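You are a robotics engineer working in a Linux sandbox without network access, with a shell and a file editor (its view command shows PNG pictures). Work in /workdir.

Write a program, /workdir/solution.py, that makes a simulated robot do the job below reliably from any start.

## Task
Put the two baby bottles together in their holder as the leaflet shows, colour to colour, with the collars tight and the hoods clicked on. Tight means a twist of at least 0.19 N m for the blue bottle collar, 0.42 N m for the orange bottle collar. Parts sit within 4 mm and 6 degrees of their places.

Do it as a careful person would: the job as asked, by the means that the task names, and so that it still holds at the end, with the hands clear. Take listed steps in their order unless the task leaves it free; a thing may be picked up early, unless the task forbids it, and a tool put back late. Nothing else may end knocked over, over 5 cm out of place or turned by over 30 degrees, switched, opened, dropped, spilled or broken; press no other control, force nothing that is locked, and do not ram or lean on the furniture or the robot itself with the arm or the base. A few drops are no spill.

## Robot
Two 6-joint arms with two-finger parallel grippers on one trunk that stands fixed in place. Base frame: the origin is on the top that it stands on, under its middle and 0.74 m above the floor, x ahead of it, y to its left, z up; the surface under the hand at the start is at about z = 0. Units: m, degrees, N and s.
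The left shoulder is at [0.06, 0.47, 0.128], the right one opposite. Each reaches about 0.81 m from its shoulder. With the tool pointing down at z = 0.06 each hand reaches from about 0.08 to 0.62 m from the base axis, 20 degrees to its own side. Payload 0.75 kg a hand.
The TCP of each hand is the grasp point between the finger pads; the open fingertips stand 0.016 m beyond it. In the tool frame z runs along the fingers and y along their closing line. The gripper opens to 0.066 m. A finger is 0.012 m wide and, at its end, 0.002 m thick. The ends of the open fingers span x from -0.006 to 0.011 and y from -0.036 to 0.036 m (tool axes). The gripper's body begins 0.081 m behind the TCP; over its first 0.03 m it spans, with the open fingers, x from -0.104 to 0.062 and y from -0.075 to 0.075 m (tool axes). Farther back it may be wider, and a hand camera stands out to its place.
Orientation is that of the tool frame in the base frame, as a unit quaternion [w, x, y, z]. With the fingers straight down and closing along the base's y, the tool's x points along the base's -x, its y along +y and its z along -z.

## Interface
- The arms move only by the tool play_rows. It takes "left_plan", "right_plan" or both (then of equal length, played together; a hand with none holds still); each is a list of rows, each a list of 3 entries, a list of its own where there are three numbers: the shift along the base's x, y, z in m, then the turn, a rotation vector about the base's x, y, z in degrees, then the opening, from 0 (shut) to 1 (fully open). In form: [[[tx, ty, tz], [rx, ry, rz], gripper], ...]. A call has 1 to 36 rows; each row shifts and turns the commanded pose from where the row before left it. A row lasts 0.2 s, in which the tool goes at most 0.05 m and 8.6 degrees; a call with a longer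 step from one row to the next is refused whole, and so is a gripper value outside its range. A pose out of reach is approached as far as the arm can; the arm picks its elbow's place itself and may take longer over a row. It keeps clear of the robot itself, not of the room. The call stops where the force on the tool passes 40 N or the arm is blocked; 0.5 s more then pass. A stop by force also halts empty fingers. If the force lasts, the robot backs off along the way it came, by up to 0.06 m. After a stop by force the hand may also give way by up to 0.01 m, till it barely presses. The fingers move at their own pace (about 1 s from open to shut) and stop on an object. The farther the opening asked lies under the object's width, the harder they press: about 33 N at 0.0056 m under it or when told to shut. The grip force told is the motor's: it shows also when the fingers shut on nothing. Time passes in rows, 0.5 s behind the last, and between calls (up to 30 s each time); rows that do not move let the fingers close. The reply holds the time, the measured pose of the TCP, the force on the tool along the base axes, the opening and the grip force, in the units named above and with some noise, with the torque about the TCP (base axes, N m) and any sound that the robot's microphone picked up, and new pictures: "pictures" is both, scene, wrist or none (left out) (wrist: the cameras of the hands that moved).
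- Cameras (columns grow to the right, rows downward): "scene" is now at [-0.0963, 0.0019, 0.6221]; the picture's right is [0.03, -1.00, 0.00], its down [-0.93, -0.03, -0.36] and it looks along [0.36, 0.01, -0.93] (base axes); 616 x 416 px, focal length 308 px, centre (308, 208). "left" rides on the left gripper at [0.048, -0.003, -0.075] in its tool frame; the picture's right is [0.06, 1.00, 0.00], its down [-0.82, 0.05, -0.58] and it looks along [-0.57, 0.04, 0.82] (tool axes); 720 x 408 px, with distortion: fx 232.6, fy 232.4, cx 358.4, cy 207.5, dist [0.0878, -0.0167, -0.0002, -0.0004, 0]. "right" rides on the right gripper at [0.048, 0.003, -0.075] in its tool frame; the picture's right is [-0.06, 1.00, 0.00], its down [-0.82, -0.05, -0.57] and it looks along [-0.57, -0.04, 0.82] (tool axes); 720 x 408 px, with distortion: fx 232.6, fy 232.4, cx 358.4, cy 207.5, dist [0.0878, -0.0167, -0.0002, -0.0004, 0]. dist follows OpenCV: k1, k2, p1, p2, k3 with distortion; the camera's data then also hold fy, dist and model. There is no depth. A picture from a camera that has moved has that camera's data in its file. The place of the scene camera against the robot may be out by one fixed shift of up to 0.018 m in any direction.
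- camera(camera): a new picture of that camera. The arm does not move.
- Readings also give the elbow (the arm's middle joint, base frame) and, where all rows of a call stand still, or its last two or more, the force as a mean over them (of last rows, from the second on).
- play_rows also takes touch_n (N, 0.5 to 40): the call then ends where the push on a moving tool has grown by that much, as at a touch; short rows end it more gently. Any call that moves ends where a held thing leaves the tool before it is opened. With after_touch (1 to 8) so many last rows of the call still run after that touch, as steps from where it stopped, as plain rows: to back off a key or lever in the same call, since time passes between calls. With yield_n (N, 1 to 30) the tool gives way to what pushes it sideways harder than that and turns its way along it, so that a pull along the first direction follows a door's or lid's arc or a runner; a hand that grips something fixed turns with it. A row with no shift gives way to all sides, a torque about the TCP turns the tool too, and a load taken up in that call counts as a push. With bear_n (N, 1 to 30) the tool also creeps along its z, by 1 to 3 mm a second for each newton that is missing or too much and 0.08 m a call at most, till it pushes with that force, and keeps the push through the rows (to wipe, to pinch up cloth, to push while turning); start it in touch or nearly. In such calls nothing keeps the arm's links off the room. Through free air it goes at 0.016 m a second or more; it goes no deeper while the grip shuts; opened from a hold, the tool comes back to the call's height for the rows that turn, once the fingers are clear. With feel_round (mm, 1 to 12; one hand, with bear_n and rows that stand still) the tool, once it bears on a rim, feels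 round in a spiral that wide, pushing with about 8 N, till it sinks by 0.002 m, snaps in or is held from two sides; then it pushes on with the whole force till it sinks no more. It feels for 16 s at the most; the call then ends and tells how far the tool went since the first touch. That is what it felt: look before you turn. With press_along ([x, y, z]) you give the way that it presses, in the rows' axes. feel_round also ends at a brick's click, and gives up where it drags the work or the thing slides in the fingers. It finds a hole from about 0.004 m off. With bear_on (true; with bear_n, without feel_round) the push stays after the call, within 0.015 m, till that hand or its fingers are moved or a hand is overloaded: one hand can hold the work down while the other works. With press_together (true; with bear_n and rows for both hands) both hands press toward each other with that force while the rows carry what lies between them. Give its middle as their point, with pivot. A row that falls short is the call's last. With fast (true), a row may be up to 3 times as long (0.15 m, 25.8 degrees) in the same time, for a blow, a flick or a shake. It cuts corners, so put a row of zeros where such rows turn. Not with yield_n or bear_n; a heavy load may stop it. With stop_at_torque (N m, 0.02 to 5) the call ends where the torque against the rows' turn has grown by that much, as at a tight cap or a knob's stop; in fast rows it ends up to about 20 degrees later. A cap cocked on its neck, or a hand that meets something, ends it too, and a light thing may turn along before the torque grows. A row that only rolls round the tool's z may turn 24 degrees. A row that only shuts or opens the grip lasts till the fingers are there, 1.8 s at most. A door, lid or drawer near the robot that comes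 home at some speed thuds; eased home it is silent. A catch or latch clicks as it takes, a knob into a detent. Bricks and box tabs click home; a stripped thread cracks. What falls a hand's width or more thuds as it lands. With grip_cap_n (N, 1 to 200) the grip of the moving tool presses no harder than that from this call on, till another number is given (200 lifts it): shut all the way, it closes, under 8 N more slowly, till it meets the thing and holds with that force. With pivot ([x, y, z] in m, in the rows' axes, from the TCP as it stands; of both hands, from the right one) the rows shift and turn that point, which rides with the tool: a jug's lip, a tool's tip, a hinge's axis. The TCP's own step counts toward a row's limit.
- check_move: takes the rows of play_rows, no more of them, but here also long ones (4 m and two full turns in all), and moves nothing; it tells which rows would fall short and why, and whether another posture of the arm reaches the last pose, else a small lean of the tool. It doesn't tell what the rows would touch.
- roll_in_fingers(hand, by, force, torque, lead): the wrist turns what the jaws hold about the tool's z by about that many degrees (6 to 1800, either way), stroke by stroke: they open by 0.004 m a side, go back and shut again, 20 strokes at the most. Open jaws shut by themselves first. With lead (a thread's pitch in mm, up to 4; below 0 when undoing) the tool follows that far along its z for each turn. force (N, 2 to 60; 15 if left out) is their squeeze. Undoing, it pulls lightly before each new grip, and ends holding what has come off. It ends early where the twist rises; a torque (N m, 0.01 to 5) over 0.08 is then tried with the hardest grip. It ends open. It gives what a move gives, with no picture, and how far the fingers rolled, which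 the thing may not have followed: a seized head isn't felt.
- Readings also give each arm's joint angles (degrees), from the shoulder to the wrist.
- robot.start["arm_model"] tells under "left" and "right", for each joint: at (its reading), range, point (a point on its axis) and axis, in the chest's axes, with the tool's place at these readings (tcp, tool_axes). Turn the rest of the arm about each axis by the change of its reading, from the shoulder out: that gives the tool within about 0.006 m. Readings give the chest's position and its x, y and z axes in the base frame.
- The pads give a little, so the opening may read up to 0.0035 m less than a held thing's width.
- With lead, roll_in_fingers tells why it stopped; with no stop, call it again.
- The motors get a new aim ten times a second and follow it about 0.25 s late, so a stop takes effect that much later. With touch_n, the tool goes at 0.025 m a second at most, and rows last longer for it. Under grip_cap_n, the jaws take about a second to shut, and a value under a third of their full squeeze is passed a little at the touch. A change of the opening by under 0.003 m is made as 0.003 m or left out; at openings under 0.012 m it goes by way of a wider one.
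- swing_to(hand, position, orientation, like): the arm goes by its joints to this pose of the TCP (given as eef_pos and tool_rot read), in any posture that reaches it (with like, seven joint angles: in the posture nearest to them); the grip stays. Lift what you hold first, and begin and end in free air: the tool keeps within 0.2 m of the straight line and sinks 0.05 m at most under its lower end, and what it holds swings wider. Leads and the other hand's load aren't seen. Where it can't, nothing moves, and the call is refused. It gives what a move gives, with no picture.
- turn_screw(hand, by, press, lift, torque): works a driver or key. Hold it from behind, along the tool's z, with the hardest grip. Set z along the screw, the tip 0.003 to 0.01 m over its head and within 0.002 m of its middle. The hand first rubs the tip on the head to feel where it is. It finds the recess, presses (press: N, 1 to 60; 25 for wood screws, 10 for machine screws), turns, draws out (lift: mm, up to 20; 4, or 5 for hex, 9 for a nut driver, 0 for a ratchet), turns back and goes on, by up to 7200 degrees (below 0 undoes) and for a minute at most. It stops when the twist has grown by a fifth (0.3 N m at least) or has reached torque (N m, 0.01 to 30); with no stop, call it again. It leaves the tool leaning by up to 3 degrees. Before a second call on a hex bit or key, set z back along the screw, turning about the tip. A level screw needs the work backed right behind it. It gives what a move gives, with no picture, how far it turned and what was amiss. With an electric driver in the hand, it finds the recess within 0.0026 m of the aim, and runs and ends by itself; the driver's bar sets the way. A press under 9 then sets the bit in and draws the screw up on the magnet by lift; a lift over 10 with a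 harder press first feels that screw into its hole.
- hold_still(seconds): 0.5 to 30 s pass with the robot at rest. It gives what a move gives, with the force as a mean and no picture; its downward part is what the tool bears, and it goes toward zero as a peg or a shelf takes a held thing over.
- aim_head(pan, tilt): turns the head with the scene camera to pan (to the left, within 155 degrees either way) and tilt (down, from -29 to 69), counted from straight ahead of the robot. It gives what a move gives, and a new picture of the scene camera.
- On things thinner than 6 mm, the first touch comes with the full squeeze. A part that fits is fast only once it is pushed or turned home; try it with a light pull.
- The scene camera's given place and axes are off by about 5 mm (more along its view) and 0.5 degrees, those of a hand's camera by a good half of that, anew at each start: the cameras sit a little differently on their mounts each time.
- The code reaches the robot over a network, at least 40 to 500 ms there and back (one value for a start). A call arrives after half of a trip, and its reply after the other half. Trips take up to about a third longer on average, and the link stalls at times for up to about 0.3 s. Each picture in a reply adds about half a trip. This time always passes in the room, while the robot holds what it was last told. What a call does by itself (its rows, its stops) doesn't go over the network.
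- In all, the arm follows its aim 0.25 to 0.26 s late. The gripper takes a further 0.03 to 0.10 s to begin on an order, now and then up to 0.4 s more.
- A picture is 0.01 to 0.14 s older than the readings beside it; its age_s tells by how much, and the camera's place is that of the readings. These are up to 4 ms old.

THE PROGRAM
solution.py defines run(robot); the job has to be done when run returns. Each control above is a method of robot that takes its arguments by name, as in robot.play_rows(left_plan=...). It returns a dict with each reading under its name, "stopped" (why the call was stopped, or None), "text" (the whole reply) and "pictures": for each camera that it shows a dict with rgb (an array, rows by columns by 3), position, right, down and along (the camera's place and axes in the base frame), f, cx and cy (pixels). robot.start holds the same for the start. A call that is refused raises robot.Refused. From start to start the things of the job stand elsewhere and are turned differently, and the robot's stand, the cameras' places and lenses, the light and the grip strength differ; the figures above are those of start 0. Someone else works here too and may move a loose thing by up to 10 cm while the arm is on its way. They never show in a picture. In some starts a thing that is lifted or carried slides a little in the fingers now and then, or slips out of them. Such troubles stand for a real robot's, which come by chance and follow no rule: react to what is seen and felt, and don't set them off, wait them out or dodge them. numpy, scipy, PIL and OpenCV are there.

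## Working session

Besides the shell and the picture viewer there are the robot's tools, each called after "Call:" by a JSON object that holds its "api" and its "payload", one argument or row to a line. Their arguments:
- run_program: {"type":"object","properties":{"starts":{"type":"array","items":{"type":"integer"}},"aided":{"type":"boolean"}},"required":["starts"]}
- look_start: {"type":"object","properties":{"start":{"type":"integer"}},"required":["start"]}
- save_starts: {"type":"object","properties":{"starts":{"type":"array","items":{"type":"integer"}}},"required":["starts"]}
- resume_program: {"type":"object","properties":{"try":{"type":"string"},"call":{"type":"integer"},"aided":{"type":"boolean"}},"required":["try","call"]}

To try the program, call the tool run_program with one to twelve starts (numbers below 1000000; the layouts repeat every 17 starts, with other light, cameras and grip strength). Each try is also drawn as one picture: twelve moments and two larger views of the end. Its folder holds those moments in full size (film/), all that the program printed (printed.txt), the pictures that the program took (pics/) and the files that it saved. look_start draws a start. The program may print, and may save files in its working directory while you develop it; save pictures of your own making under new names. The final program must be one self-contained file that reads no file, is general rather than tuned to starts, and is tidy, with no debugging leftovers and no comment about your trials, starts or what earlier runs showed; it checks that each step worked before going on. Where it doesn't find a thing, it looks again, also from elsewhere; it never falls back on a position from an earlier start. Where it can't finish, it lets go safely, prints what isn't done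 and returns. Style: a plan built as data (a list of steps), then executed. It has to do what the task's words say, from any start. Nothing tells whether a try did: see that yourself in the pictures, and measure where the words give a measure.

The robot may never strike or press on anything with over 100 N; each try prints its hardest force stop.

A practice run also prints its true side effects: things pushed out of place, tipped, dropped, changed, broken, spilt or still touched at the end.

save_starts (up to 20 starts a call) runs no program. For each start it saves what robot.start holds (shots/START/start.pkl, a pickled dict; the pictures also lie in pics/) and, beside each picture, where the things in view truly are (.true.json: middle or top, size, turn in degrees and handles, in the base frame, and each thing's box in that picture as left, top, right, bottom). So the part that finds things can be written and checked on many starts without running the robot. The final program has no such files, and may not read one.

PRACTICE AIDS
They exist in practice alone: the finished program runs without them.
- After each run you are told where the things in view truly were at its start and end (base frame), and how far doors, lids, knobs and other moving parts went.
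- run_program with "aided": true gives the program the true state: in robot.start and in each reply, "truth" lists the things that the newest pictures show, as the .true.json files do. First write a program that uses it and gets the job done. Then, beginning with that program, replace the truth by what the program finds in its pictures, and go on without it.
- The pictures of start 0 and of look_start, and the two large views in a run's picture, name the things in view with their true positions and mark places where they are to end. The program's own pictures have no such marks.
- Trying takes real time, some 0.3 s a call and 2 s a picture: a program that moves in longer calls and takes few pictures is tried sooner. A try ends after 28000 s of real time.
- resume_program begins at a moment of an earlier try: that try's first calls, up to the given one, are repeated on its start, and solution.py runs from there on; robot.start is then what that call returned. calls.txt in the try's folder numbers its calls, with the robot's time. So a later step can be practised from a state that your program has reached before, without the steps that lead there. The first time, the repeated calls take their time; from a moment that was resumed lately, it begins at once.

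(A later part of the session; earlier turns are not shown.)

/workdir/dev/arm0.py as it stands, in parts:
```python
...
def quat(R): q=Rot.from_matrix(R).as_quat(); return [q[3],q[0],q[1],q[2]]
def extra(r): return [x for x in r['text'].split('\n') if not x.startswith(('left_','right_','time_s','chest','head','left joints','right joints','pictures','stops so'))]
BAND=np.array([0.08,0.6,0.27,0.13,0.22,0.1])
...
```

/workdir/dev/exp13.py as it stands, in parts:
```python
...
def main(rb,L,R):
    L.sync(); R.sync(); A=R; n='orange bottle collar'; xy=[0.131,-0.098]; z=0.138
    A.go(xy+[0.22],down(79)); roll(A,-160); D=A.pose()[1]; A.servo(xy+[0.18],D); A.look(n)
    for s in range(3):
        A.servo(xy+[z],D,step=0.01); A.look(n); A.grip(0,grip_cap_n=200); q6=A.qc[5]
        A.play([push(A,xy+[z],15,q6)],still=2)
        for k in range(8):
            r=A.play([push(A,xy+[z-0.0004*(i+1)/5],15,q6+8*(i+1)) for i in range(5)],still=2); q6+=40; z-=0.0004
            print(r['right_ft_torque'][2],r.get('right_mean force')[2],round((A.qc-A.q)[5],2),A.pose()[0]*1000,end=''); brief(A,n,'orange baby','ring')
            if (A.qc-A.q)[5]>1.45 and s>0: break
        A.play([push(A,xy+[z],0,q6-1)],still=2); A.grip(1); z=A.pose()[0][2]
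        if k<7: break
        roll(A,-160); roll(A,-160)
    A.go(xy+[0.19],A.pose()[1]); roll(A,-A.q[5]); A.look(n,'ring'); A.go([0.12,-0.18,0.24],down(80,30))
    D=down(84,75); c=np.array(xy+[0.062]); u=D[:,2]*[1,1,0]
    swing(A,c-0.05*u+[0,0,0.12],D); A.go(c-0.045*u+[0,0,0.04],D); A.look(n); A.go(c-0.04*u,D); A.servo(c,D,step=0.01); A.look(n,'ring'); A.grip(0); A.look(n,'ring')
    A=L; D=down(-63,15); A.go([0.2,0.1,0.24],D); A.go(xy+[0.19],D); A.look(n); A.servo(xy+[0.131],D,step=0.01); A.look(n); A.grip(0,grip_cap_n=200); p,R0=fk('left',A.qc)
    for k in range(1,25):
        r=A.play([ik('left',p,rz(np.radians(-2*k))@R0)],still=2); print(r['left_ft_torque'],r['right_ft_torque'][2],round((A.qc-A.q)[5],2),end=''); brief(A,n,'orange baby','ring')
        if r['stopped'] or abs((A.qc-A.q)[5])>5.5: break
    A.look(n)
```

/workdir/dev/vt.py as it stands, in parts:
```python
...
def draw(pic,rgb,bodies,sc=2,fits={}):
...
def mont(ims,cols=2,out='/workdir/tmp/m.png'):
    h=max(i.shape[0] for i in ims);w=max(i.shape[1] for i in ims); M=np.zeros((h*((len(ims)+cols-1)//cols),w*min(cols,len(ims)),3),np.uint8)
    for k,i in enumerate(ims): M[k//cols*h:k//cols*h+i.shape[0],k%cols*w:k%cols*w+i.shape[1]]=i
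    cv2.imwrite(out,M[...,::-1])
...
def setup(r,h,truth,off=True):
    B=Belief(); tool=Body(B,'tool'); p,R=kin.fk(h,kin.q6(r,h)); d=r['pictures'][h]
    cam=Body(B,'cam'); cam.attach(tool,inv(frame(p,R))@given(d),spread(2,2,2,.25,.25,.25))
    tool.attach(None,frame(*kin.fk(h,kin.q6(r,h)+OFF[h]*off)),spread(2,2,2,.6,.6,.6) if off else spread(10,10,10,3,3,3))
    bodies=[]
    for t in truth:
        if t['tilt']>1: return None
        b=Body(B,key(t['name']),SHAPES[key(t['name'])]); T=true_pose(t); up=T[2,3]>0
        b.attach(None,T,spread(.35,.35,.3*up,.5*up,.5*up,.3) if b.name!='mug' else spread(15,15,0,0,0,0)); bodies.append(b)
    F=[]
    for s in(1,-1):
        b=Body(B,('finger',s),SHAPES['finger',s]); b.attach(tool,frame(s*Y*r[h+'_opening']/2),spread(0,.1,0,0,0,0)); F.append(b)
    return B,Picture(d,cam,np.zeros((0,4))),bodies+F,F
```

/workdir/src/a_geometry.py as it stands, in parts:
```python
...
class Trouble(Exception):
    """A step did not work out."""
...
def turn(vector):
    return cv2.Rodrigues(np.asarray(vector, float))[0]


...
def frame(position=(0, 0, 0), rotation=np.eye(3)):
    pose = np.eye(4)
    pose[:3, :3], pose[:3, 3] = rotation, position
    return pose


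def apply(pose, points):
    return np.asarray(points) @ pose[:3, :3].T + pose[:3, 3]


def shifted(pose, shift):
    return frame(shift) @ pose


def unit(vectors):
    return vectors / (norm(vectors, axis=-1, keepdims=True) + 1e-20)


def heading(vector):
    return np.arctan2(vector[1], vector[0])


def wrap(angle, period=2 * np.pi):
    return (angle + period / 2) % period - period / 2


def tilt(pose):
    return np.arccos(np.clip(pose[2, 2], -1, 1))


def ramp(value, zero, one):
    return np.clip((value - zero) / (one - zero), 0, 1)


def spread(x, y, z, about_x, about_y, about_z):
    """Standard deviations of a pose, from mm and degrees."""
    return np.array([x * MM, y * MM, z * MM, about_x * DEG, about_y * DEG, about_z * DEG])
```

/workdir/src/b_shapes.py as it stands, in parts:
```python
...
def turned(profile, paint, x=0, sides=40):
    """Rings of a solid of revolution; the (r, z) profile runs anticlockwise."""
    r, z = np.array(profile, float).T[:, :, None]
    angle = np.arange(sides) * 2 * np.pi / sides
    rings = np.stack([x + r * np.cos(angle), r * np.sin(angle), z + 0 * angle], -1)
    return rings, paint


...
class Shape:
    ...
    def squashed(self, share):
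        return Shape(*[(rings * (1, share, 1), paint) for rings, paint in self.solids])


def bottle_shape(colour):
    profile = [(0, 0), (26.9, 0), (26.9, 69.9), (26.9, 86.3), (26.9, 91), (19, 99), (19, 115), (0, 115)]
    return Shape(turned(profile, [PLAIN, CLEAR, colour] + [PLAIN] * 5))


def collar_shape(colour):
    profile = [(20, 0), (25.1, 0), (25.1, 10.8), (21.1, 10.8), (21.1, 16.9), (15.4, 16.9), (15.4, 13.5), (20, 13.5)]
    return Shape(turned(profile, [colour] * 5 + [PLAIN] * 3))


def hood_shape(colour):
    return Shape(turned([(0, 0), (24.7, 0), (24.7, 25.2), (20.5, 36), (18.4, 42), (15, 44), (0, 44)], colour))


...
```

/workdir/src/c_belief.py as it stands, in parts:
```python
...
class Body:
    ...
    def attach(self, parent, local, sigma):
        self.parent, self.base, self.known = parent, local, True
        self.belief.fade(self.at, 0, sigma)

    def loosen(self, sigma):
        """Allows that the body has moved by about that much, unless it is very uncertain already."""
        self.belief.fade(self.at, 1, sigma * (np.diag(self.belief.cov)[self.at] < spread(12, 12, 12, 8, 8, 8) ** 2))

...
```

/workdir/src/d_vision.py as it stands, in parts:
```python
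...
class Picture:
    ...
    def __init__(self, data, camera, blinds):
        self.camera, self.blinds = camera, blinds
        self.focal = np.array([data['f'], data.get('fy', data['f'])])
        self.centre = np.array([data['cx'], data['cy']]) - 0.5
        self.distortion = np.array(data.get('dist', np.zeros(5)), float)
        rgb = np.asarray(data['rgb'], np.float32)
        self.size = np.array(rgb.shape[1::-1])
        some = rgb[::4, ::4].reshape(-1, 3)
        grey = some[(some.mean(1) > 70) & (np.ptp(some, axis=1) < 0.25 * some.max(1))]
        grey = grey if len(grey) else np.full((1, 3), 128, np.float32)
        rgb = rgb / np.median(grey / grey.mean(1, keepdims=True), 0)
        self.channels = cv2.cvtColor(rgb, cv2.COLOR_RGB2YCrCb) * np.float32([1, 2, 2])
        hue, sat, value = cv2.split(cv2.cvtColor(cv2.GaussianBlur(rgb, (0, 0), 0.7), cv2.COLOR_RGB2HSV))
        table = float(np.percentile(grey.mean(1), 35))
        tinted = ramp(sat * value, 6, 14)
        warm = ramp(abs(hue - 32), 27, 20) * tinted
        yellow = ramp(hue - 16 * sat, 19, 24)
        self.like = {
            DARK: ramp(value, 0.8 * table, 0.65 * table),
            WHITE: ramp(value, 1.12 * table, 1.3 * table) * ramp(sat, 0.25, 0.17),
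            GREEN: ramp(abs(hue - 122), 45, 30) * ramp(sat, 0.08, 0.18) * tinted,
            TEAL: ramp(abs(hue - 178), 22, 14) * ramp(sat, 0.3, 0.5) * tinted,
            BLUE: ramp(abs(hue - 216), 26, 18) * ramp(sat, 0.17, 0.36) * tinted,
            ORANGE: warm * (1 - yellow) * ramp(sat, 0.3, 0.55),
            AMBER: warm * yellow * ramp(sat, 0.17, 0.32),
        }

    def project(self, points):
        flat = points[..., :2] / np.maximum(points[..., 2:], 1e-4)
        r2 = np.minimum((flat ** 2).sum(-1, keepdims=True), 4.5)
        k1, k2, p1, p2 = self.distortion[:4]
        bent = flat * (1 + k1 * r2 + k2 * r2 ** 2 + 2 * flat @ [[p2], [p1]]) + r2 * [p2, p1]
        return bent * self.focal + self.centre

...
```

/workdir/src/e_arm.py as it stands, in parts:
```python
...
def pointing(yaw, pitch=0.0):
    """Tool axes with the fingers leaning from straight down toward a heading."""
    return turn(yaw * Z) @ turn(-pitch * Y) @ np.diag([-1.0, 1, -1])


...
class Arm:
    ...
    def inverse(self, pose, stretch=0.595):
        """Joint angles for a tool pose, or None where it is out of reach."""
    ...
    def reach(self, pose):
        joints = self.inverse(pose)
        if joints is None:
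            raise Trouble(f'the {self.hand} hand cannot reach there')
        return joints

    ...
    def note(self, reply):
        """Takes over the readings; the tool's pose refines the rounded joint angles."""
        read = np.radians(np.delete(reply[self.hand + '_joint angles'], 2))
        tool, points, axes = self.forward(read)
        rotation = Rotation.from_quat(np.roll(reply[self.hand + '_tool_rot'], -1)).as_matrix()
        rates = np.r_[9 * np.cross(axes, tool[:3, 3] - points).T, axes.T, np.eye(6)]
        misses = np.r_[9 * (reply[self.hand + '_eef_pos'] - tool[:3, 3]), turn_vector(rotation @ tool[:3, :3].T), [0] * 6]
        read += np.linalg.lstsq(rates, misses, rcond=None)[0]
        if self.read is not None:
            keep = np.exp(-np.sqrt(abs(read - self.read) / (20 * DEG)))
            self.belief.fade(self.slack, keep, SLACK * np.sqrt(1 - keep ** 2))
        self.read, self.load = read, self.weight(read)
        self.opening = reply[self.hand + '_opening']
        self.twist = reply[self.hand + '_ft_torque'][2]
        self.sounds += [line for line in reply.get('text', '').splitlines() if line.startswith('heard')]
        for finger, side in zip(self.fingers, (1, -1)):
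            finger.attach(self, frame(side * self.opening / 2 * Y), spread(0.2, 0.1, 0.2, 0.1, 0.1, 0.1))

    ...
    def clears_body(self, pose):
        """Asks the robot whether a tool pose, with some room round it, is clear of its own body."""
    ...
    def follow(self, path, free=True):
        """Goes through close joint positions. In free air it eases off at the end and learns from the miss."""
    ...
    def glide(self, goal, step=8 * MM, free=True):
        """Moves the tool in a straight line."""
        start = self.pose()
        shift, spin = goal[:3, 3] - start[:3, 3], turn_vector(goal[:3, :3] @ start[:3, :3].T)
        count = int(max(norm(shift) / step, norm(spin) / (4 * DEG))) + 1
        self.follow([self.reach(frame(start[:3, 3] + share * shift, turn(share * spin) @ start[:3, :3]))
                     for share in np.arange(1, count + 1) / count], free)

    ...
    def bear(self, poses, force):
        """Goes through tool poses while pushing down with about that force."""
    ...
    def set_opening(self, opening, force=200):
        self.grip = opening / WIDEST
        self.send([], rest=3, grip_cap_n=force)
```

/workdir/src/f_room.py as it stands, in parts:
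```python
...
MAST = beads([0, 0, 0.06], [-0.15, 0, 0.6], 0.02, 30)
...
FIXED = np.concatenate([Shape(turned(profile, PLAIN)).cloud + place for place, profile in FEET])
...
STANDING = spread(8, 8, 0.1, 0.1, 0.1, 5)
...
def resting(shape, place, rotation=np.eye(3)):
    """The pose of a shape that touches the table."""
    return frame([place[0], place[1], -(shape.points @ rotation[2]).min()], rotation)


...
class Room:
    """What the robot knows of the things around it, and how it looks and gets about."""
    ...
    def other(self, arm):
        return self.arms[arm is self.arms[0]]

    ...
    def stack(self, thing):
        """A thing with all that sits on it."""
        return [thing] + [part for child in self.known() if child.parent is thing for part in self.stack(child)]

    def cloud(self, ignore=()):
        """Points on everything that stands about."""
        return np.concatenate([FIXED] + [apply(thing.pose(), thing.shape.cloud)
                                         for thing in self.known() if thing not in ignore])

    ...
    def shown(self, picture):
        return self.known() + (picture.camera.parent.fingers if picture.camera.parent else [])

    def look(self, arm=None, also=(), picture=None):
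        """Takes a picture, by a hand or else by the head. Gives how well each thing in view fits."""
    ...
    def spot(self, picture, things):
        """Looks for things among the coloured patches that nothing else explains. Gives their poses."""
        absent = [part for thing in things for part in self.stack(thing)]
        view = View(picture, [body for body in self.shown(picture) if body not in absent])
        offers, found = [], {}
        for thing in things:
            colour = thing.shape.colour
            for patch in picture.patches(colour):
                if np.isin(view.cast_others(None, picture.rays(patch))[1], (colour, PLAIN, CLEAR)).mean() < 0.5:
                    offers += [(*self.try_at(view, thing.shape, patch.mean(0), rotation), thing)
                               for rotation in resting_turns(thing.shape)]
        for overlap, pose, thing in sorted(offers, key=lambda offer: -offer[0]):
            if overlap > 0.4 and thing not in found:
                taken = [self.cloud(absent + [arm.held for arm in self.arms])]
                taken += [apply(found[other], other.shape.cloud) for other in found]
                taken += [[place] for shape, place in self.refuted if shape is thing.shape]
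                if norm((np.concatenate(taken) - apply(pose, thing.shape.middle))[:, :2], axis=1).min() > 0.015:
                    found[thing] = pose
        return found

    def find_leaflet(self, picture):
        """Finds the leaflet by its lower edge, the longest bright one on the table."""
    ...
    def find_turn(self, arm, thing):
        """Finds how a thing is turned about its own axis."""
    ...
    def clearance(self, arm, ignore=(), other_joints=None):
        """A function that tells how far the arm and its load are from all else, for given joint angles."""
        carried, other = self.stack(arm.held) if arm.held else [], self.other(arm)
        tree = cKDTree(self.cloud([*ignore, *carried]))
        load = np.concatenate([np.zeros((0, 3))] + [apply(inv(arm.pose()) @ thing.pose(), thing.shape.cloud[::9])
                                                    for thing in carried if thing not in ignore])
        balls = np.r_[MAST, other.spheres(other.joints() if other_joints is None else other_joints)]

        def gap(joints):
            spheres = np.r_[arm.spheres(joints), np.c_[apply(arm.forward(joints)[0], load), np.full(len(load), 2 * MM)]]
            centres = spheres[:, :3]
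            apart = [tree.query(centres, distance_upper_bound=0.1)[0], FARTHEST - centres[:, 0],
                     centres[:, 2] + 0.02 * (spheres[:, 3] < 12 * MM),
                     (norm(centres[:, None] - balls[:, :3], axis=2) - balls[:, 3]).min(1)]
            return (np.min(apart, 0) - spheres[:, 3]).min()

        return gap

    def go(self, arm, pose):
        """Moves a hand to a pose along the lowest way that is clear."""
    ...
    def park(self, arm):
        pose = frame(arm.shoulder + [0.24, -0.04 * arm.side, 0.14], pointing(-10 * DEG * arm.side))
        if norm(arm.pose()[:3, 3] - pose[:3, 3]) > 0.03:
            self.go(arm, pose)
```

```bash
cd /workdir; sed -i 's/yellow = ramp(hue - 16 \* sat, 19, 24)/yellow = ramp(hue - 28 * sat, 17, 22)/' src/d_vision.py
python3 - <<'EOF'
p='/workdir/src/f_room.py'; s=open(p).read()
s=s.replace('''        return np.concatenate([FIXED] + [apply(thing.pose(), thing.shape.cloud)
                                         for thing in self.known() if thing not in ignore])''','''        return [apply(thing.pose(), thing.shape.cloud) for thing in self.known() if thing not in ignore]''')
s=s.replace('''    def cloud(self, ignore=()):
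        """Points on everything that stands about."""''','''    def clouds(self, ignore=()):
        """Points on each thing that stands about."""''')
s=s.replace("taken = [self.cloud(absent + [arm.held for arm in self.arms])]","taken = [MAST[:1, :3]] + self.clouds(absent + [arm.held for arm in self.arms])")
s=s.replace("cKDTree(self.cloud([*ignore, *carried]))","cKDTree(np.concatenate([FIXED] + self.clouds([*ignore, *carried])))")
open(p,'w').write(s)
EOF
cat > src/g_job.py <<'EOF'
# ---------------------------------------------------------------- the job

@dataclass
class Part:
    """How a part is held and where it goes. Heights count from the part's origin or from its seat."""
    shape: Shape
    on: str             # the thing that it sits on
    seat: np.ndarray    # its final place on that
    rest: float         # how high it lies when only laid on
    entry: float        # the height at which it begins to go on
    clear: float        # the height at which it is free to move sideways
    grip: float         # where the fingers take it
    width: float        # the opening of the fingers on it
    squeeze: float
    twist: float = 0.0  # the twist that makes it tight, in N m


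def part(shape, on, seat, sizes, squeeze=200, twist=0.0):
    return Part(shape, on, np.array(seat) * MM, *np.array(sizes) * MM, squeeze, twist)


def bottle_parts(name, colour, socket, twist):
    bottle = f'{name} bottle'
    return {
        bottle: part(bottle_shape(colour), 'holder', (socket, 0, 6), (0, 24, 24, 84, 53)),
        f'{name} teat': part(TEAT_SHAPE, bottle, (0, 0, 110), (0, 5, 5, 18, 26), squeeze=6),
        f'{name} collar': part(collar_shape(colour), bottle, (0, 0, 104.5), (7.5, 15, 47, 11.5, 49), twist=twist),
        f'{name} hood': part(hood_shape(colour), bottle, (0, 0, 115), (1, 7, 37, 14, 47), squeeze=12),
    }


PARTS = {**bottle_parts('blue', BLUE, 60, 0.19), **bottle_parts('orange', ORANGE, -60, 0.42),
         'handle ring': part(RING_SHAPE, 'orange bottle', (0, 0, 98), (0, 17, 61, 3, 51))}
PAD = np.array([3, 0, 8]) * MM
FINGERTIP = np.array([3.5, 0, 16]) * MM
YAWS = np.radians(np.arange(-180, 180, 15))
PITCHES = np.radians([0, 10, 20, 30, -10, -20])
SLIDING = spread(2, 0.3, 2, 0.5, 2, 1)
WOBBLING = spread(1, 1, 0.5, 1, 1, 0)
NUDGES = np.array([(0, 0, 0), (0, 0, 0), (1.5, 0, 0), (-1.5, 0, 0), (0, 1.5, 0), (0, -1.5, 0)]) * MM
VANTAGES = [(0.14, 0.12, 55), (0.02, 0.2, 95), (0.16, 0.27, 130), (0.1, 0.3, 30), (0.2, 0.17, 175), (0.12, 0.42, 70)]


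def grip_pose(height, yaw, pitch, point=PAD):
    """The tool's pose, in a thing's frame, with one of its points on the thing's axis."""
    return frame(height * Z, pointing(yaw, pitch)) @ frame(-point)


def strain(arm, gap, pose, back):
    """How awkward a tool pose is together with one some way back; infinite where either is impossible."""
    total = 0
    for tool in (pose, shifted(pose, back)):
        joints = arm.inverse(tool, 0.583)
        room = -1 if joints is None or abs(joints[4]) < 16 * DEG or abs(joints[5]) > 163 * DEG else gap(joints)
        if room < 0:
            return np.inf
        stretch = norm(apply(tool, -HAND * Z) - arm.shoulder)
        total += ramp(stretch, 0.55, 0.583) + 4 * ramp(room, 0.02, 0) ** 2 + joints[3] ** 2 + 0.05 * joints[5] ** 2
    return total


class Job:
    """The steps of the plan and what they share."""

    def __init__(self, robot):
        shapes = {name: part.shape for name, part in PARTS.items()}
        self.room = Room(robot, {'holder': HOLDER_SHAPE, 'mug': MUG_SHAPE, **shapes})
        self.robot, self.arms, self.things = robot, self.room.arms, self.room.things
        self.done = set()

    # finding

    def overlook(self):
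        """Takes the empty hands out of the way and looks at the whole table."""
        for arm in self.arms:
            if not arm.held:
                self.room.park(arm)
        self.room.look()

    def scan(self, ahead, inward, yaw):
        """Looks over the table with each hand in turn."""
        for arm in self.arms:
            place = arm.shoulder + [ahead, -inward * arm.side, 0.1]
            self.room.go(arm, frame(place, pointing(-yaw * DEG * arm.side)))
            self.room.look(arm)
            if inward > 0.25:
                self.room.park(arm)

    def search(self, things):
        for vantage in VANTAGES:
            if all(thing.known for thing in things):
                break
            self.scan(*vantage)
        for thing in things:
            if not thing.known:
                self.room.refuted.clear()
                raise Trouble(f'the {thing.name} is nowhere to be seen')

    def survey(self, _):
        room = self.room
        room.find_leaflet(room.snap())
        self.overlook()
        for arm in self.arms:
            room.look(arm, also=arm.fingers)
        for vantage in VANTAGES[:3]:
            self.scan(*vantage)
        room.find_leaflet(room.snap())
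        self.search([self.things[name] for name in ['holder', *PARTS]])
        blue, orange = self.things['blue teat'], self.things['orange teat']
        if blue.place()[1] < orange.place()[1]:
            blue.name, orange.name = orange.name, blue.name
            self.things.update({teat.name: teat for teat in (blue, orange)})

    def see(self, arm, thing, moved=0.02):
        """Looks by a hand and insists that a thing is where it should be."""
        expected = thing.place()
        if self.room.look(arm).get(thing, 0) < 0.5:
            thing.loosen(STANDING if not thing.parent else 4 * WOBBLING)
            if self.room.look(arm).get(thing, 0) < 0.4:
                self.lose(thing)
                raise Trouble(f'the {thing.name} is not where it was')
        if norm(thing.place() - expected) > moved:
            raise Trouble(f'the {thing.name} has moved')

    def lose(self, thing):
        self.room.refuted.append((thing.shape, apply(thing.pose(), thing.shape.middle)))
        thing.parent, thing.known = None, False
        self.done -= {step for step in self.done if step[1] == thing.name}

    # taking and putting

    def routes(self, thing, start, end):
        """The ways for one hand to carry a thing between two poses, as (strain, arm, grip), the best first."""
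        part, routes = PARTS[thing.name], []
        yaws = (0, np.pi) if part.shape is RING_SHAPE else YAWS
        for arm in self.arms:
            gap = self.room.clearance(arm, self.column(thing))
            for pitch in PITCHES:
                grips = [grip_pose(part.grip + PAD[0] * abs(np.sin(pitch)), yaw, pitch) for yaw in yaws]
                give = min(strain(arm, gap, end @ grip, (part.clear + 0.01) * Z) for grip in grips)
                if give < np.inf:
                    routes += [(give + strain(arm, gap, start @ grip, 0.06 * Z) + 3 * pitch ** 2, arm, grip) for grip in grips]
        return sorted((route for route in routes if route[0] < np.inf), key=lambda route: route[0])

    def column(self, thing):
        """A part with the bottle that it belongs on and all on that: what the fingers may come close to."""
        on = PARTS[thing.name].on
        return self.room.stack(thing) + ([] if on == 'holder' else self.room.stack(self.things[on]))

    def free_spots(self, thing):
        """Poses for a thing on the table between the arms, the roomiest first."""
        tree = cKDTree(np.concatenate([FIXED] + self.room.clouds([thing]))[:, :2])
        places = np.mgrid[0:0.37:0.02, -0.3:0.31:0.02].reshape(2, -1).T
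        room = tree.query(places)[0] - abs(thing.shape.points[:, 0]).max()
        spots = []
        for i in np.argsort(0.08 * abs(places[:, 1]) - np.minimum(room, 0.05)):
            if room[i] > 0.015 and all(norm(places[i] - spot) > 0.07 for spot in spots):
                spots.append(places[i])
        return [resting(thing.shape, spot, turn(90 * DEG * Z)) for spot in spots[:4]]

    def choose(self, thing, seat):
        """The hand and grip to take a thing with, and a place to change grips at if that is needed."""
        direct = self.routes(thing, thing.pose(), seat)
        offers = [(*route, None) for route in direct]
        for relay in (False, True):
            if relay:
                for spot in self.free_spots(thing):
                    for onward, _, _ in self.routes(thing, spot, seat)[:1]:
                        offers += [(cost + onward + 2, arm, grip, spot) for cost, arm, grip in self.routes(thing, thing.pose(), spot)]
            offers.sort(key=lambda offer: offer[0])
            while offers and (relay or offers[0][0] < 3):
                cost, arm, grip, spot = offers[0]
                self.room.log('offer', thing.name, cost, arm.hand, 'pitch', (np.pi - tilt(grip)) / DEG, 'spot', None if spot is None else spot[:2, 3])  # DEV
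                if arm.clears_body(thing.pose() @ grip):
                    return arm, grip, spot
                offers = [offer for offer in offers if offer[1] is not arm or not np.allclose(offer[2], grip)]
        raise Trouble(f'no hand can take the {thing.name}')

    def reach_round(self, arm, thing, grip, back=0.06 * Z):
        """Brings the open fingers round a thing, looking on the way."""
        self.room.go(arm, shifted(thing.pose() @ grip, back))
        self.see(arm, thing)
        arm.settle(shifted(thing.pose() @ grip, 0.85 * back), 2 * MM, PAD)
        arm.glide(shifted(thing.pose() @ grip, 4 * MM * unit(back)))
        self.see(arm, thing, moved=6 * MM)
        arm.settle(thing.pose() @ grip, MM, PAD)

    def close(self, arm, thing):
        part = PARTS[thing.name]
        arm.set_opening(0, part.squeeze)
        self.room.log('closed', thing.name, arm.opening)  # DEV
        if abs(arm.opening - part.width) > 5 * MM:
            raise Trouble(f'the fingers missed the {thing.name}')

    def take(self, arm, thing, grip):
        part = PARTS[thing.name]
        self.reach_round(arm, thing, grip)
        self.close(arm, thing)
        held = inv(arm.pose()) @ thing.pose() @ frame(part.grip * Z)
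        lean = turn(np.arctan2(held[0, 2], held[2, 2]) * Y)
        arm.grasp.attach(arm, frame(held[:3, 3] * [1, 0, 1], lean), spread(1, 0.3, 0.7, 0.5, 0.7, 2))
        thing.attach(arm.grasp, frame(-part.grip * Z), np.zeros(6))
        if part.squeeze < 20:
            thing.shape = part.shape.squashed(min(1, (arm.opening + 0.5 * MM) / (part.width + 2.5 * MM)))
        arm.held = thing
        arm.glide(shifted(arm.pose(), 0.04 * Z))

    def check_hold(self, arm, target):
        """Looks how the thing lies in the fingers, and where its target is."""
        expected = target.place() if target else None
        for play in (0.25, 1, 3):
            arm.grasp.loosen(play * SLIDING)
            fits = self.room.look(arm)
            if fits.get(arm.held, 0) > 0.75:
                break
        if fits.get(arm.held, 0) < 0.4:
            raise Trouble(f'the {arm.held.name} does not show in the fingers')
        if target and fits.get(target, 1) < 0.5:
            self.see(arm, target)
        if target and norm(target.place() - expected) > 0.015:
            raise Trouble(f'the {target.name} has moved')

    def put(self, arm, target, seat, entry, clear):
        """Lowers the held thing to a pose on a target, or on the table, and lets go."""
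        thing, room = arm.held, self.room

        def tool_at(height, yaw, nudge=NUDGES[0]):
            pose = (target.pose() if target else frame()) @ seat @ frame(height * Z, turn(yaw * Z))
            return shifted(pose, nudge) @ inv(thing.pose()) @ arm.pose()

        def settle(height, within, nudge=NUDGES[0]):
            arm.settle(tool_at(height, yaw, nudge), within, apply(inv(arm.pose()), thing.place()))

        gap = room.clearance(arm, self.column(thing) if target else [thing])
        costs = {yaw: strain(arm, gap, tool_at(0, yaw), (clear + 0.008) * Z)
                 for yaw in ((0, np.pi) if thing.shape is RING_SHAPE else YAWS)}
        yaw = next((yaw for yaw in sorted(costs, key=costs.get) if costs[yaw] < np.inf and arm.clears_body(tool_at(0, yaw))), None)
        if yaw is None:
            raise Trouble(f'the {thing.name} cannot be put down in this grip')
        room.go(arm, tool_at(clear + 0.015, yaw))
        if target:
            target.loosen(WOBBLING if target.parent else 0.3 * STANDING)
        self.check_hold(arm, target)
        settle(clear + 0.008, 2 * MM)
        settle(entry + 5 * MM, 1.5 * MM)
        for nudge in NUDGES:
            self.check_hold(arm, target)
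            settle(entry + 2.5 * MM, 0.5 * MM if target else 3 * MM, nudge)
            for height in np.linspace(entry, -2 * MM, int(entry / (7 * MM)) + 2)[1:]:
                arm.glide(tool_at(height, yaw, nudge), step=2 * MM, free=False)
                left = arm.pose()[2, 3] - tool_at(0, yaw)[2, 3]
                room.log('lower', height / MM, 'left', left / MM, 'off', (arm.pose() - tool_at(0, yaw))[:2, 3] / MM)  # DEV
                if left > height + 4.5 * MM:
                    break
            if left < 2 * MM:
                break
            arm.glide(tool_at(entry + 5 * MM, yaw), step=3 * MM)
        else:
            raise Trouble(f'the {thing.name} does not go in')
        arm.glide(shifted(arm.pose(), 0.3 * MM * Z), free=False)
        self.let_go(arm)
        thing.attach(target, seat, spread(1, 1, 2, 2, 2, 3) if target else STANDING)
        arm.glide(shifted(arm.pose(), 0.05 * Z))
        self.see(arm, thing)

    def let_go(self, arm):
        if arm.held:
            arm.held.shape, arm.held = PARTS[arm.held.name].shape, None
        arm.set_opening(WIDEST)

    def confirm(self, thing, height):
        """Insists that a part was seen upright and that high over its seat."""
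        part, local = PARTS[thing.name], thing.local()
        miss = local[:3, 3] - part.seat - height * Z
        self.room.log('confirm', thing.name, miss / MM, tilt(local) / DEG)  # DEV
        if norm(miss[:2]) > 3 * MM or abs(miss[2]) > 2 * MM or tilt(local) > 4.5 * DEG:
            raise Trouble(f'the {thing.name} does not sit right')
        play = np.array([1, 1, 0]) * (part.on == 'holder' or part.shape is RING_SHAPE)
        pose = frame(part.seat + height * Z + play * miss, turn(heading(local[:, 0]) * (part.shape is RING_SHAPE) * Z))
        thing.attach(thing.parent, pose, spread(0.5, 0.5, 0.3, 0.3, 0.3, part.shape is RING_SHAPE))

    def fit(self, name):
        """Takes a part and lays it in its place."""
        thing, part, target = self.things[name], PARTS[name], self.things[PARTS[name].on]
        seat = frame(part.seat + part.rest * Z)
        for _ in range(4):
            arm, spot = next((arm for arm in self.arms if arm.held is thing), None), None
            if not arm:
                self.overlook()
                self.search([thing, target])
                arm, grip, spot = self.choose(thing, target.pose() @ seat)
                self.take(arm, thing, grip)
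            if spot is None:
                self.put(arm, target, seat, part.entry - part.rest, part.clear - part.rest)
                return self.confirm(thing, part.rest)
            self.put(arm, None, spot, 0, 0.02)
        raise Trouble(f'the {name} cannot be brought to its place')

    # turning

    def sweeps(self, arm, collar, pitch, other_joints=None):
        """The longest free turn of a hand on a collar, clockwise, as (strain, first yaw, angle)."""
        gap = self.room.clearance(arm, self.column(collar), other_joints)
        ahead = heading(collar.place() - arm.shoulder)
        yaws = ahead + np.radians(np.arange(155, -156, -10) if pitch == 0 else np.arange(50, -51, -10))
        costs = [strain(arm, gap, frame(collar.place()) @ grip_pose(0.012, yaw, pitch), 0.025 * Z) for yaw in yaws]
        runs = [list(run) for free, run in itertools.groupby(zip(costs, yaws), lambda pair: pair[0] < 4) if free]
        run = np.array(max(runs, key=len, default=[(np.inf, 0)]))
        return run[:, 0].mean() + 6 * pitch ** 2, run[0, 1], run[0, 1] - run[-1, 1]

    def turner(self, collar):
        """The best hand to turn a collar alone, as (arm, pitch, first yaw, angle)."""
        offers = [(arm, pitch, *self.sweeps(arm, collar, pitch)) for arm in self.arms for pitch in PITCHES[:4]]
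        arm, pitch, _, first, angle = min(offers, key=lambda offer: offer[2] + 10 / (offer[4] + 0.01))
        if angle < 25 * DEG:
            raise Trouble(f'no hand has room to turn the {collar.name}')
        return arm, pitch, first, angle

    def grasp_collar(self, arm, collar, yaw, pitch):
        """Takes hold of a collar. Gives the tool's pose as a function of the angle turned clockwise."""
        def tool(lift, yaw):
            height = PARTS[collar.name].grip + MM + 2 * MM * np.sin(pitch) + lift
            return frame(collar.place()) @ grip_pose(height, yaw, pitch, PAD * [0.5, 1, 1])

        if norm(apply(arm.pose(), PAD) - collar.place()) > 0.03:
            self.room.go(arm, tool(0.04, yaw))
            self.see(arm, collar)
        else:
            ahead = heading(collar.place() - arm.shoulder)
            now = ahead + wrap(heading(arm.pose()[:, 1]) - np.pi / 2 - ahead)
            arm.follow([arm.reach(tool(8 * MM, a)) for a in np.linspace(now, yaw, int(abs(yaw - now) / (7 * DEG)) + 2)])
        arm.settle(tool(8 * MM, yaw), 2 * MM, PAD)
        self.inspect(arm, collar)
        arm.settle(tool(0, yaw), 0.8 * MM, PAD)
        self.close(arm, collar)
        start = arm.pose()
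        axis = frame(apply(start, apply(inv(start), collar.place() + 0.008 * Z) * [1, 0, 1]))
        return lambda angle: axis @ frame(rotation=turn(-angle * Z)) @ inv(axis) @ start

    def inspect(self, arm, collar):
        """Looks how far down a collar is, and how the handles under it are turned."""
        collar.loosen(spread(0.3, 0.3, 2, 1, 1, 0))
        collar.parent.loosen(WOBBLING)
        self.things['holder'].loosen(0.3 * STANDING)
        if self.things['handle ring'].parent is collar.parent:
            self.room.find_turn(arm, self.things['handle ring'])
        self.see(arm, collar)

    def twist(self, arm, tool, angle, step, press, enough):
        """Turns a grasped collar bit by bit till the twist is enough. Gives the most that it felt."""
        felt, done = [0.0], 0.0

        def level(angle):
            return shifted(tool(angle), (arm.pose() - tool(0))[2, 3] * Z)

        arm.bear([level(0)] * 3, np.linspace(0, press, 4)[1:])
        while done < angle - DEG and felt[-1] < enough:
            angles = np.linspace(done, min(done + step, angle), int(step / (7 * DEG)) + 2)[1:]
            arm.bear([level(a) for a in angles], press)
            felt, done = felt + [arm.twist], angles[-1]
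            self.room.twist_log(arm, done)  # DEV
        arm.bear([level(done - felt[-1] / STIFFNESS[5])] * 3, np.linspace(press, 0, 3))
        return max(felt)

    def screw(self, name):
        """Runs a collar down its thread; pressing on it keeps the bottle from turning along."""
        collar, part = self.things[name], PARTS[name]
        self.overlook()
        arm, pitch, first, angle = self.turner(collar)
        self.room.log('turner', arm.hand, pitch / DEG, first / DEG, angle / DEG)  # DEV
        for _ in range(int(1100 * DEG / angle) + 1):
            tool = self.grasp_collar(arm, collar, first, pitch)
            to_go = (collar.local()[2, 3] - part.seat[2]) / (4 * MM) * 2 * np.pi
            felt = self.twist(arm, tool, angle, (80 if to_go > angle + 2 else 27) * DEG, 18, 0.13)
            collar.base = shifted(collar.base, np.clip((arm.pose() - tool(0))[2, 3], -4 * MM, 0) * Z)
            self.let_go(arm)
            if felt >= 0.13 and to_go < angle + 2:
                break
        arm.glide(shifted(arm.pose(), 0.03 * Z))
        self.inspect(arm, collar)
        self.confirm(collar, 0)

    def align(self, name):
        """Turns the bottle by its collar till the handles lie along the holder."""
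        ring = self.things[name]
        collar = next(thing for thing in self.room.stack(ring.parent) if PARTS[thing.name].twist)
        for _ in range(6):
            error = wrap(heading(ring.pose()[:, 0]) - heading(self.things['holder'].pose()[:, 0]), np.pi)
            self.room.log('handles', error / DEG)  # DEV
            if abs(error) < 2 * DEG:
                return
            arm, pitch, first, angle = self.turner(collar)
            self.room.park(self.room.other(arm))
            by = np.clip(error, -angle, angle)
            tool = self.grasp_collar(arm, collar, first - (angle - by) / 2, pitch)
            arm.bear([tool(a) for a in np.linspace(0, by, int(abs(by) / (3 * DEG)) + 3)], 2)
            self.let_go(arm)
            arm.glide(shifted(arm.pose(), 0.012 * Z))
            self.inspect(arm, collar)
        raise Trouble('the handles do not line up')

    def steadier(self, collar):
        """One hand's grip on the bottle's side, with the other's turn on its collar."""
        bottle, offers = collar.parent, []
        for arm in self.arms:
            gap = self.room.clearance(arm, [bottle])
            for yaw, pitch in itertools.product(np.radians(np.arange(-180, 180, 10)), np.radians([65, 75])):
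                grip = grip_pose(0.054, yaw, pitch)
                pose = bottle.pose() @ grip
                back = 0.02 * Z - 0.045 * unit(pose[:3, 2] * [1, 1, 0])
                cost = strain(arm, gap, pose, back)
                for lean in PITCHES[:4] if cost < np.inf else []:
                    more, first, angle = self.sweeps(self.room.other(arm), collar, lean, arm.reach(pose))
                    if angle > 15 * DEG:
                        offers.append((cost + more + 1 / angle, arm, grip, back, lean, first, angle))
        for offer in sorted(offers, key=lambda offer: offer[0])[:20]:
            self.room.log('steadier', offer[0], offer[1].hand, heading(offer[2][:, 2]) / DEG, 180 - tilt(offer[2]) / DEG, np.degrees(offer[4:]))  # DEV
            if offer[1].clears_body(bottle.pose() @ offer[2]):
                return offer[1:]
        raise Trouble(f'no hand can steady the {bottle.name}')

    def tighten(self, name):
        """Tightens a collar against pressure alone where that will do, else against the other hand."""
        collar, part, felt = self.things[name], PARTS[name], 0
        enough = 1.4 * part.twist
        if enough < 0.3:
            arm, pitch, first, angle = self.turner(collar)
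            self.room.park(self.room.other(arm))
            by = min(angle, 70 * DEG)
            tool = self.grasp_collar(arm, collar, first - (angle - by) / 2, pitch)
            felt = self.twist(arm, tool, by, 5 * DEG, 28, enough)
            self.withdraw(arm)
        if felt < enough:
            self.overlook()
            helper, grip, back, pitch, first, angle = self.steadier(collar)
            arm, by = self.room.other(helper), min(angle, 60 * DEG)
            self.reach_round(helper, collar.parent, grip, back)
            self.close(helper, collar.parent)
            for _ in range(5):
                tool = self.grasp_collar(arm, collar, first - (angle - by) / 2, pitch)
                felt = self.twist(arm, tool, by, 3 * DEG, 5, enough)
                self.let_go(arm)
                if felt >= enough:
                    break
            self.withdraw(arm)
            self.withdraw(helper)
        self.inspect(arm, collar)
        self.confirm(collar, 0)
        if felt < enough:
            raise Trouble(f'the {name} does not come tight')

    # pressing

    def click(self, name):
        """Presses on top of a hood with the fingertips till it snaps on."""
        hood, offers = self.things[name], []
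        for arm in self.arms:
            gap = self.room.clearance(arm, self.column(hood))
            far = norm(arm.pose()[:3, 3] - hood.place()) > 0.15
            for yaw, pitch in itertools.product(YAWS, PITCHES[:3]):
                grip = grip_pose(hood.shape.points[:, 2].max(), yaw, pitch, FINGERTIP)
                offers.append((strain(arm, gap, hood.pose() @ grip, 0.015 * Z) + 6 * pitch ** 2 + 0.5 * far, arm, grip))
        cost, arm, grip = min(offers, key=lambda offer: offer[0])
        if cost == np.inf:
            raise Trouble(f'no hand can press on the {name}')
        self.room.park(self.room.other(arm))
        self.room.go(arm, shifted(hood.pose() @ grip, 0.015 * Z))
        self.see(arm, hood)
        arm.set_opening(0.014)
        arm.settle(shifted(hood.pose() @ grip, 2 * MM * Z), 1.5 * MM, FINGERTIP)
        arm.sounds.clear()
        touch = hood.pose() @ grip
        for force in range(4, 35, 3):
            arm.bear([shifted(touch, min((arm.pose() - touch)[2, 3], 0) * Z)], force)
            self.room.log('press', force, arm.reply[arm.hand + '_force'], (arm.pose() - touch)[:3, 3] / MM, arm.sounds)  # DEV
            if arm.sounds:
                break
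        arm.bear([touch] * 2, [force / 2, 0])
        arm.glide(shifted(touch, 0.015 * Z))
        self.let_go(arm)
        hood.loosen(spread(0.5, 0.5, 1, 1.5, 1.5, 0))
        hood.parent.loosen(WOBBLING)
        self.see(arm, hood)
        self.confirm(hood, 0)
        if not any('snap' in sound or 'click' in sound for sound in arm.sounds):
            raise Trouble(f'the {name} did not click')

    # ending

    def withdraw(self, arm):
        """Backs a hand out of whatever it is at; an empty one opens first."""
        if not arm.held:
            self.let_go(arm)
        tool = arm.pose()
        if tool[2, 3] < 0.19:
            sideways = tool[2, 2] > -0.6 and not arm.held
            back = 0.02 * Z - 0.05 * unit(tool[:3, 2] * [1, 1, 0]) if sideways else min(0.06, 0.19 - tool[2, 3]) * Z
            share = next((share for share in (1, 0.6, 0.3) if arm.inverse(shifted(tool, share * back)) is not None), 0)
            arm.glide(shifted(tool, share * back))

    def recover(self):
        """Gets ready for another go at a step."""
        reply = self.robot.hold_still(seconds=1.5)
        for arm in self.arms:
            arm.note(reply)
            if arm.held and arm.opening < PARTS[arm.held.name].width / 2:
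                self.lose(arm.held)
                self.let_go(arm)
        for arm in sorted(self.arms, key=lambda arm: -arm.pose()[2, 3]):
            with suppress(Trouble, self.robot.Refused):
                self.withdraw(arm)

    def review(self, _):
        self.overlook()


EOF
cat > src/h_plan.py <<'EOF'
PLAN = [
    ('survey', 'table'),
    ('fit', 'blue bottle'),
    ('fit', 'orange bottle'),
    ('fit', 'handle ring'),
    ('fit', 'blue teat'),
    ('fit', 'orange teat'),
    ('fit', 'blue collar'),
    ('screw', 'blue collar'),
    ('tighten', 'blue collar'),
    ('fit', 'orange collar'),
    ('screw', 'orange collar'),
    ('align', 'handle ring'),
    ('tighten', 'orange collar'),
    ('fit', 'blue hood'),
    ('click', 'blue hood'),
    ('fit', 'orange hood'),
    ('click', 'orange hood'),
    ('review', 'work'),
]
TRIES = 6


def run(robot):
    job, failures = Job(robot), Counter()
    dev_start(job)  # DEV
    while steps := [step for step in PLAN if step not in job.done]:
        action, name = steps[0]
        dev_step(job, steps[0])  # DEV
        try:
            getattr(job, action)(name)
            job.done.add(steps[0])
        except (Trouble, robot.Refused) as trouble:
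            print(f'{action} {name}: {trouble}')
            failures[steps[0]] += 1
            job.recover()
            if failures[steps[0]] == TRIES:
                print('Not done:', ', '.join(f'{action} the {name}' for action, name in steps))
                return
    print('Both bottles are put together.')
EOF
cat > dev/hooks.py <<'EOF'


# ======== DEV hooks
import pickle, os, time, sys, glob, traceback
np.set_printoptions(precision=2, suppress=True, linewidth=220)
_LOG = []; _N = {'calls': 0, 'pics': 0}; _LINES = []
def _fmt(a):
    if isinstance(a, np.ndarray): return str(np.round(a, 3 if abs(a).max(initial=0) < 0.7 else 1).tolist())
    return f'{a:.4g}' if isinstance(a, float) else str(a)
def _log(*a):
    with open('log.txt', 'a') as f: f.write(f"{_N['calls']} " + ' '.join(map(_fmt, a)) + '\n')
Room.log = lambda self, *a: _log(*a)
_print = print
def print(*a):
    _log('PRINT', *a); _print(_N['calls'], *[str(x)[:160] for x in a])
_HALF = {'teat': .0205, 'holder': .015, 'ring': -.0191, 'mug': .048, 'bottle': .0575, 'collar': .0085, 'hood': .022}
def _true(truth, b):
    k = b.name.split()[-1]; c = apply(b.pose(), _HALF[k] * Z)
    T = [t for t in truth if t['name'].split()[-1] == k and (k not in ('bottle', 'collar', 'hood') or t['name'].split()[0] == b.name.split()[0])]
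    if not T: return None
    t = min(T, key=lambda t: norm(t['centre'] - c)); return t, (c - t['centre']) / MM
def _short(n): return ''.join(w[0] for w in n.split()[:-1]) + n.split()[-1][:4]
def _bodies(room):
    B = {'head': room.head, 'leaflet': room.leaflet, **room.things}
    for a in room.arms: B.update({a.hand + 'cam': a.camera, a.hand + 'grasp': a.grasp, a.hand + 'f0': a.fingers[0], a.hand + 'f1': a.fingers[1]})
    return B
def _state(room):
    B = _bodies(room); names = {id(b): n for n, b in B.items()}; names.update({id(a): 'ARM' + a.hand for a in room.arms}); names[id(None)] = None
    return dict(mean=room.belief.mean.copy(), cov=room.belief.cov.copy(),
                bodies={n: (names[id(b.parent)], b.base.copy(), b.known, b.at, b.shape.points[:, 1].max() / PARTS[n].shape.points[:, 1].max() if n in PARTS else 1) for n, b in B.items()},
                arms={a.hand: dict({k: v for k, v in vars(a).items() if isinstance(v, (np.ndarray, float, bool, int))}, held=names[id(a.held)]) for a in room.arms})
def _restore(room, S):
    B = _bodies(room); B.update({'ARM' + a.hand: a for a in room.arms}); B[None] = None
    room.belief.mean, room.belief.cov = S['mean'].copy(), S['cov'].copy()
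    for n, (p, base, known, at, sq) in S['bodies'].items():
        b = B[n]; b.parent, b.base, b.known, b.at = B[p], base, known, at
        if sq < 0.999: b.shape = PARTS[n].shape.squashed(sq)
    for a in room.arms: vars(a).update(pickle.loads(pickle.dumps(S['arms'][a.hand]))); a.held = B[a.held]
_snap = Room.snap
def snap(self, arm=None):
    S = _state(self); p = _snap(self, arm); _N['pics'] += 1; d = self.reply['pictures'][p.camera.name]; p.rgb = d['rgb']
    if not OFFLINE:
        os.makedirs('st', exist_ok=True)
        pickle.dump(dict(state=S, cam=p.camera.name, data=dict(d, rgb=cv2.imencode('.png', d['rgb'])[1]), truth=self.reply.get('truth')), open(f"st/{_N['calls']}.pkl", 'wb'))
    return p
Room.snap = snap
def report(self, pic, fits):
    o = []; cam = pic.camera.place(); truth = self.reply.get('truth') or []
    for b in sorted(fits, key=lambda b: norm(b.place() - cam)):
        s = f'{_short(b.name)} {fits[b]:.2f}'; t = b.name != 'finger' and _true(truth, b); near = norm(b.place() - cam) < 0.22
        if t and (near or norm(t[1]) > 12) and b.name != 'mug': s += f' {np.round(t[1], 1).tolist()} t{tilt(b.pose()) / DEG:.1f}/{t[0]["tilt"]}'
        if t and near and b.name == 'handle ring': s += f' yaw{wrap(heading(b.pose()[:, 0]) - t[0]["yaw"] * DEG, np.pi) / DEG:.1f}'
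        if near or fits[b] < 0.7 or '[' in s: o.append(s)
    _log('look', pic.camera.name, f'n={len(fits)}', '; '.join(o), 'UNKNOWN' * any(not t.known for t in self.things.values() if t.name != 'mug'), *[_short(n) for n, t in self.things.items() if not t.known and n != 'mug'])
    self.last = pic, fits
Room.report = report
_note = Arm.note
def note(self, reply):
    self.reply = reply; _note(self, reply)
    _LOG.append((_N['calls'], self.hand, getattr(self, 'aim', None), self.read, self.pose(), {k: v for k, v in reply.items() if k not in ('pictures', 'text', 'arm_model')}))
    extra = [x for x in reply.get('text', '').split('\n') if x and not x.startswith(('left_', 'right_', 'time_s', 'chest', 'head', 'left joints', 'right joints', 'pictures', 'stops so'))]
    if extra and _N['calls']: _log('   !!', str(extra)[:400])
Arm.note = note
_settle = Arm.settle
def settle(self, goal, within, point=(0, 0, 0)):
    n = _N['calls']; _settle(self, goal, within, point); _log('  settle', _N['calls'] - n, 'calls', goal[:3, 3], 'miss', np.round((apply(self.pose(), point) - apply(goal, point)) / MM, 1).tolist())
Arm.settle = settle
def twist_log(self, arm, done):
    r = arm.reply; o = self.other(arm); T = []
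    if AIDED and TWIST_TRUTH: T = [(_short(t['name']), t['centre'][2], t['yaw'], t['tilt']) for t in self.robot.camera(camera='scene')['truth'] if norm(t['centre'][:2] - arm.pose()[:2, 3]) < 0.02 and 'teat' not in t['name']]
    _log('  twist', done / DEG, arm.twist, 'j6', (arm.aim - arm.read)[5] * 10, 'other', r[o.hand + '_ft_torque'][2], 'F', r.get(arm.hand + '_mean force'), arm.pose()[:3, 3] / MM, *T)
Room.twist_log = twist_log
class _Counted:
    def __init__(s, rb): s._rb = rb
    def __getattr__(s, k):
        v = getattr(s._rb, k)
        if k in ('start', 'Refused'): return v
        def call(*a, **kw):
            _N['calls'] += 1; return v(*a, **kw)
        return call
OFFLINE = False; AIDED = False; TWIST_TRUTH = False; RESUME = None; STOP = None
def dev_start(job):
    global AIDED
    AIDED = 'truth' in job.robot.start
    if RESUME:
        S = pickle.load(open(f'/workdir/runs/{RESUME[0]}/st/step{RESUME[1]}.pkl', 'rb')); _restore(job.room, S['state']); vars(job).update(S['job']); _N['calls'] = RESUME[1]
class _Stop(Exception): pass
def dev_step(job, step):
    os.makedirs('st', exist_ok=True); pickle.dump(dict(state=_state(job.room), job={k: v for k, v in vars(job).items() if k not in ('room', 'robot', 'arms', 'things')}), open(f"st/step{_N['calls']}.pkl", 'wb'))
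    _log('STEP', *step, 'pics', _N['pics'], 't', job.arms[0].reply['time_s'], 'cpu', time.process_time())
    if step == STOP: raise _Stop
_run = run
def run(robot):
    if 'pictures' not in robot.start or 'left' not in robot.start['pictures'] or 'right' not in robot.start['pictures']:
        robot.start['pictures'] = {h: robot.camera(camera=h)['pictures'][h] for h in ('left', 'right')}
    t0 = time.time()
    try: _run(_Counted(robot))
    except _Stop: pass
    finally:
        pickle.dump(_LOG, open('log.pkl', 'wb')); print('pics', _N['pics'], 'real', round(time.time() - t0), 'cpu', round(time.process_time()))
EOF
cat > dev/build.py <<'EOF'
import glob,sys
s=''.join(open(f).read() for f in sorted(glob.glob('/workdir/src/*.py')))
if sys.argv[1:2]==['final']: s=''.join(l for l in s.splitlines(True) if '# DEV' not in l)
else: s+=open('/workdir/dev/hooks.py').read()+''.join(a+'\n' for a in sys.argv[1:])
compile(s,'solution.py','exec'); open('/workdir/solution.py','w').write(s); print(len(s.splitlines()),'lines')
EOF
cat > dev/ld.py <<'EOF'
# load program offline with hooks
import glob,sys,os,pickle
for f in sorted(glob.glob('/workdir/src/*.py'))+['/workdir/dev/hooks.py']: exec(compile(open(f).read(),f,'exec'))
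OFFLINE=True; print=_print; _log=lambda *a: print(*map(_fmt,a))
exec(open('/workdir/dev/vt.py').read().split("shapes_par.py').read())")[1])
class Fake:
    class Refused(Exception): pass
    def __init__(s): s.start=pickle.load(open('/workdir/shots/0/start.pkl','rb'))
    def camera(s,camera): return s.reply
    def check_move(s,**k): return {'text':''}
def rundir(r): return glob.glob(f'/workdir/runs/{r}*' if '_' not in r else f'/workdir/runs/{r}')[0]
def load(r,c):
    S=pickle.load(open(f'{rundir(r)}/st/{c}.pkl','rb')); rb=Fake(); job=Job(rb); _restore(job.room,S['state']); arm=None
    if 'cam' in S:
        d=dict(S['data']); d['rgb']=cv2.imdecode(d['rgb'],1); rb.reply={'pictures':{S['cam']:d},'truth':S['truth']}; arm={'left':job.arms[0],'right':job.arms[1]}.get(S['cam'])
    return job,arm
EOF
cat > dev/v.py <<'EOF'
# v.py RUN call... : redo looks, overlay -> tmp/m.png ; call suffix f = with fingers, r = raw, p = prior only
exec(open('/workdir/dev/ld.py').read())
ims=[]; sc=float(os.environ.get('SC',1.3))
for a in sys.argv[2:]:
    r=sys.argv[1]
    if ':' in a: r,a=a.split(':')
    job,arm=load(r,a.rstrip('frp')); R=job.room
    if a[-1] in 'rp': pic,fits=R.snap(arm),{}
    else: R.look(arm,also=arm.fingers if a[-1]=='f' else ()); pic,fits=R.last
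    im=draw(pic,pic.rgb,R.shown(pic) if a[-1]!='r' else [],sc=sc,fits=fits); cv2.putText(im,a,(5,15),0,.5,(255,0,0),1)
    if os.environ.get('BL'):
        for c,rad in zip(apply(inv(pic.camera.pose()),pic.blinds[:,:3]),pic.blinds[:,3]):
            if c[2]>0.05: cv2.circle(im,tuple((pic.project(c)*sc).astype(int)),int(rad/c[2]*pic.focal[0]*sc),(255,80,80),1)
    ims.append(im)
mont(ims,cols=int(os.environ.get('COLS',2)))
EOF
python3 dev/build.py "STOP=('fit','handle ring')" "TRIES=1"
```

```text
1624 lines
```

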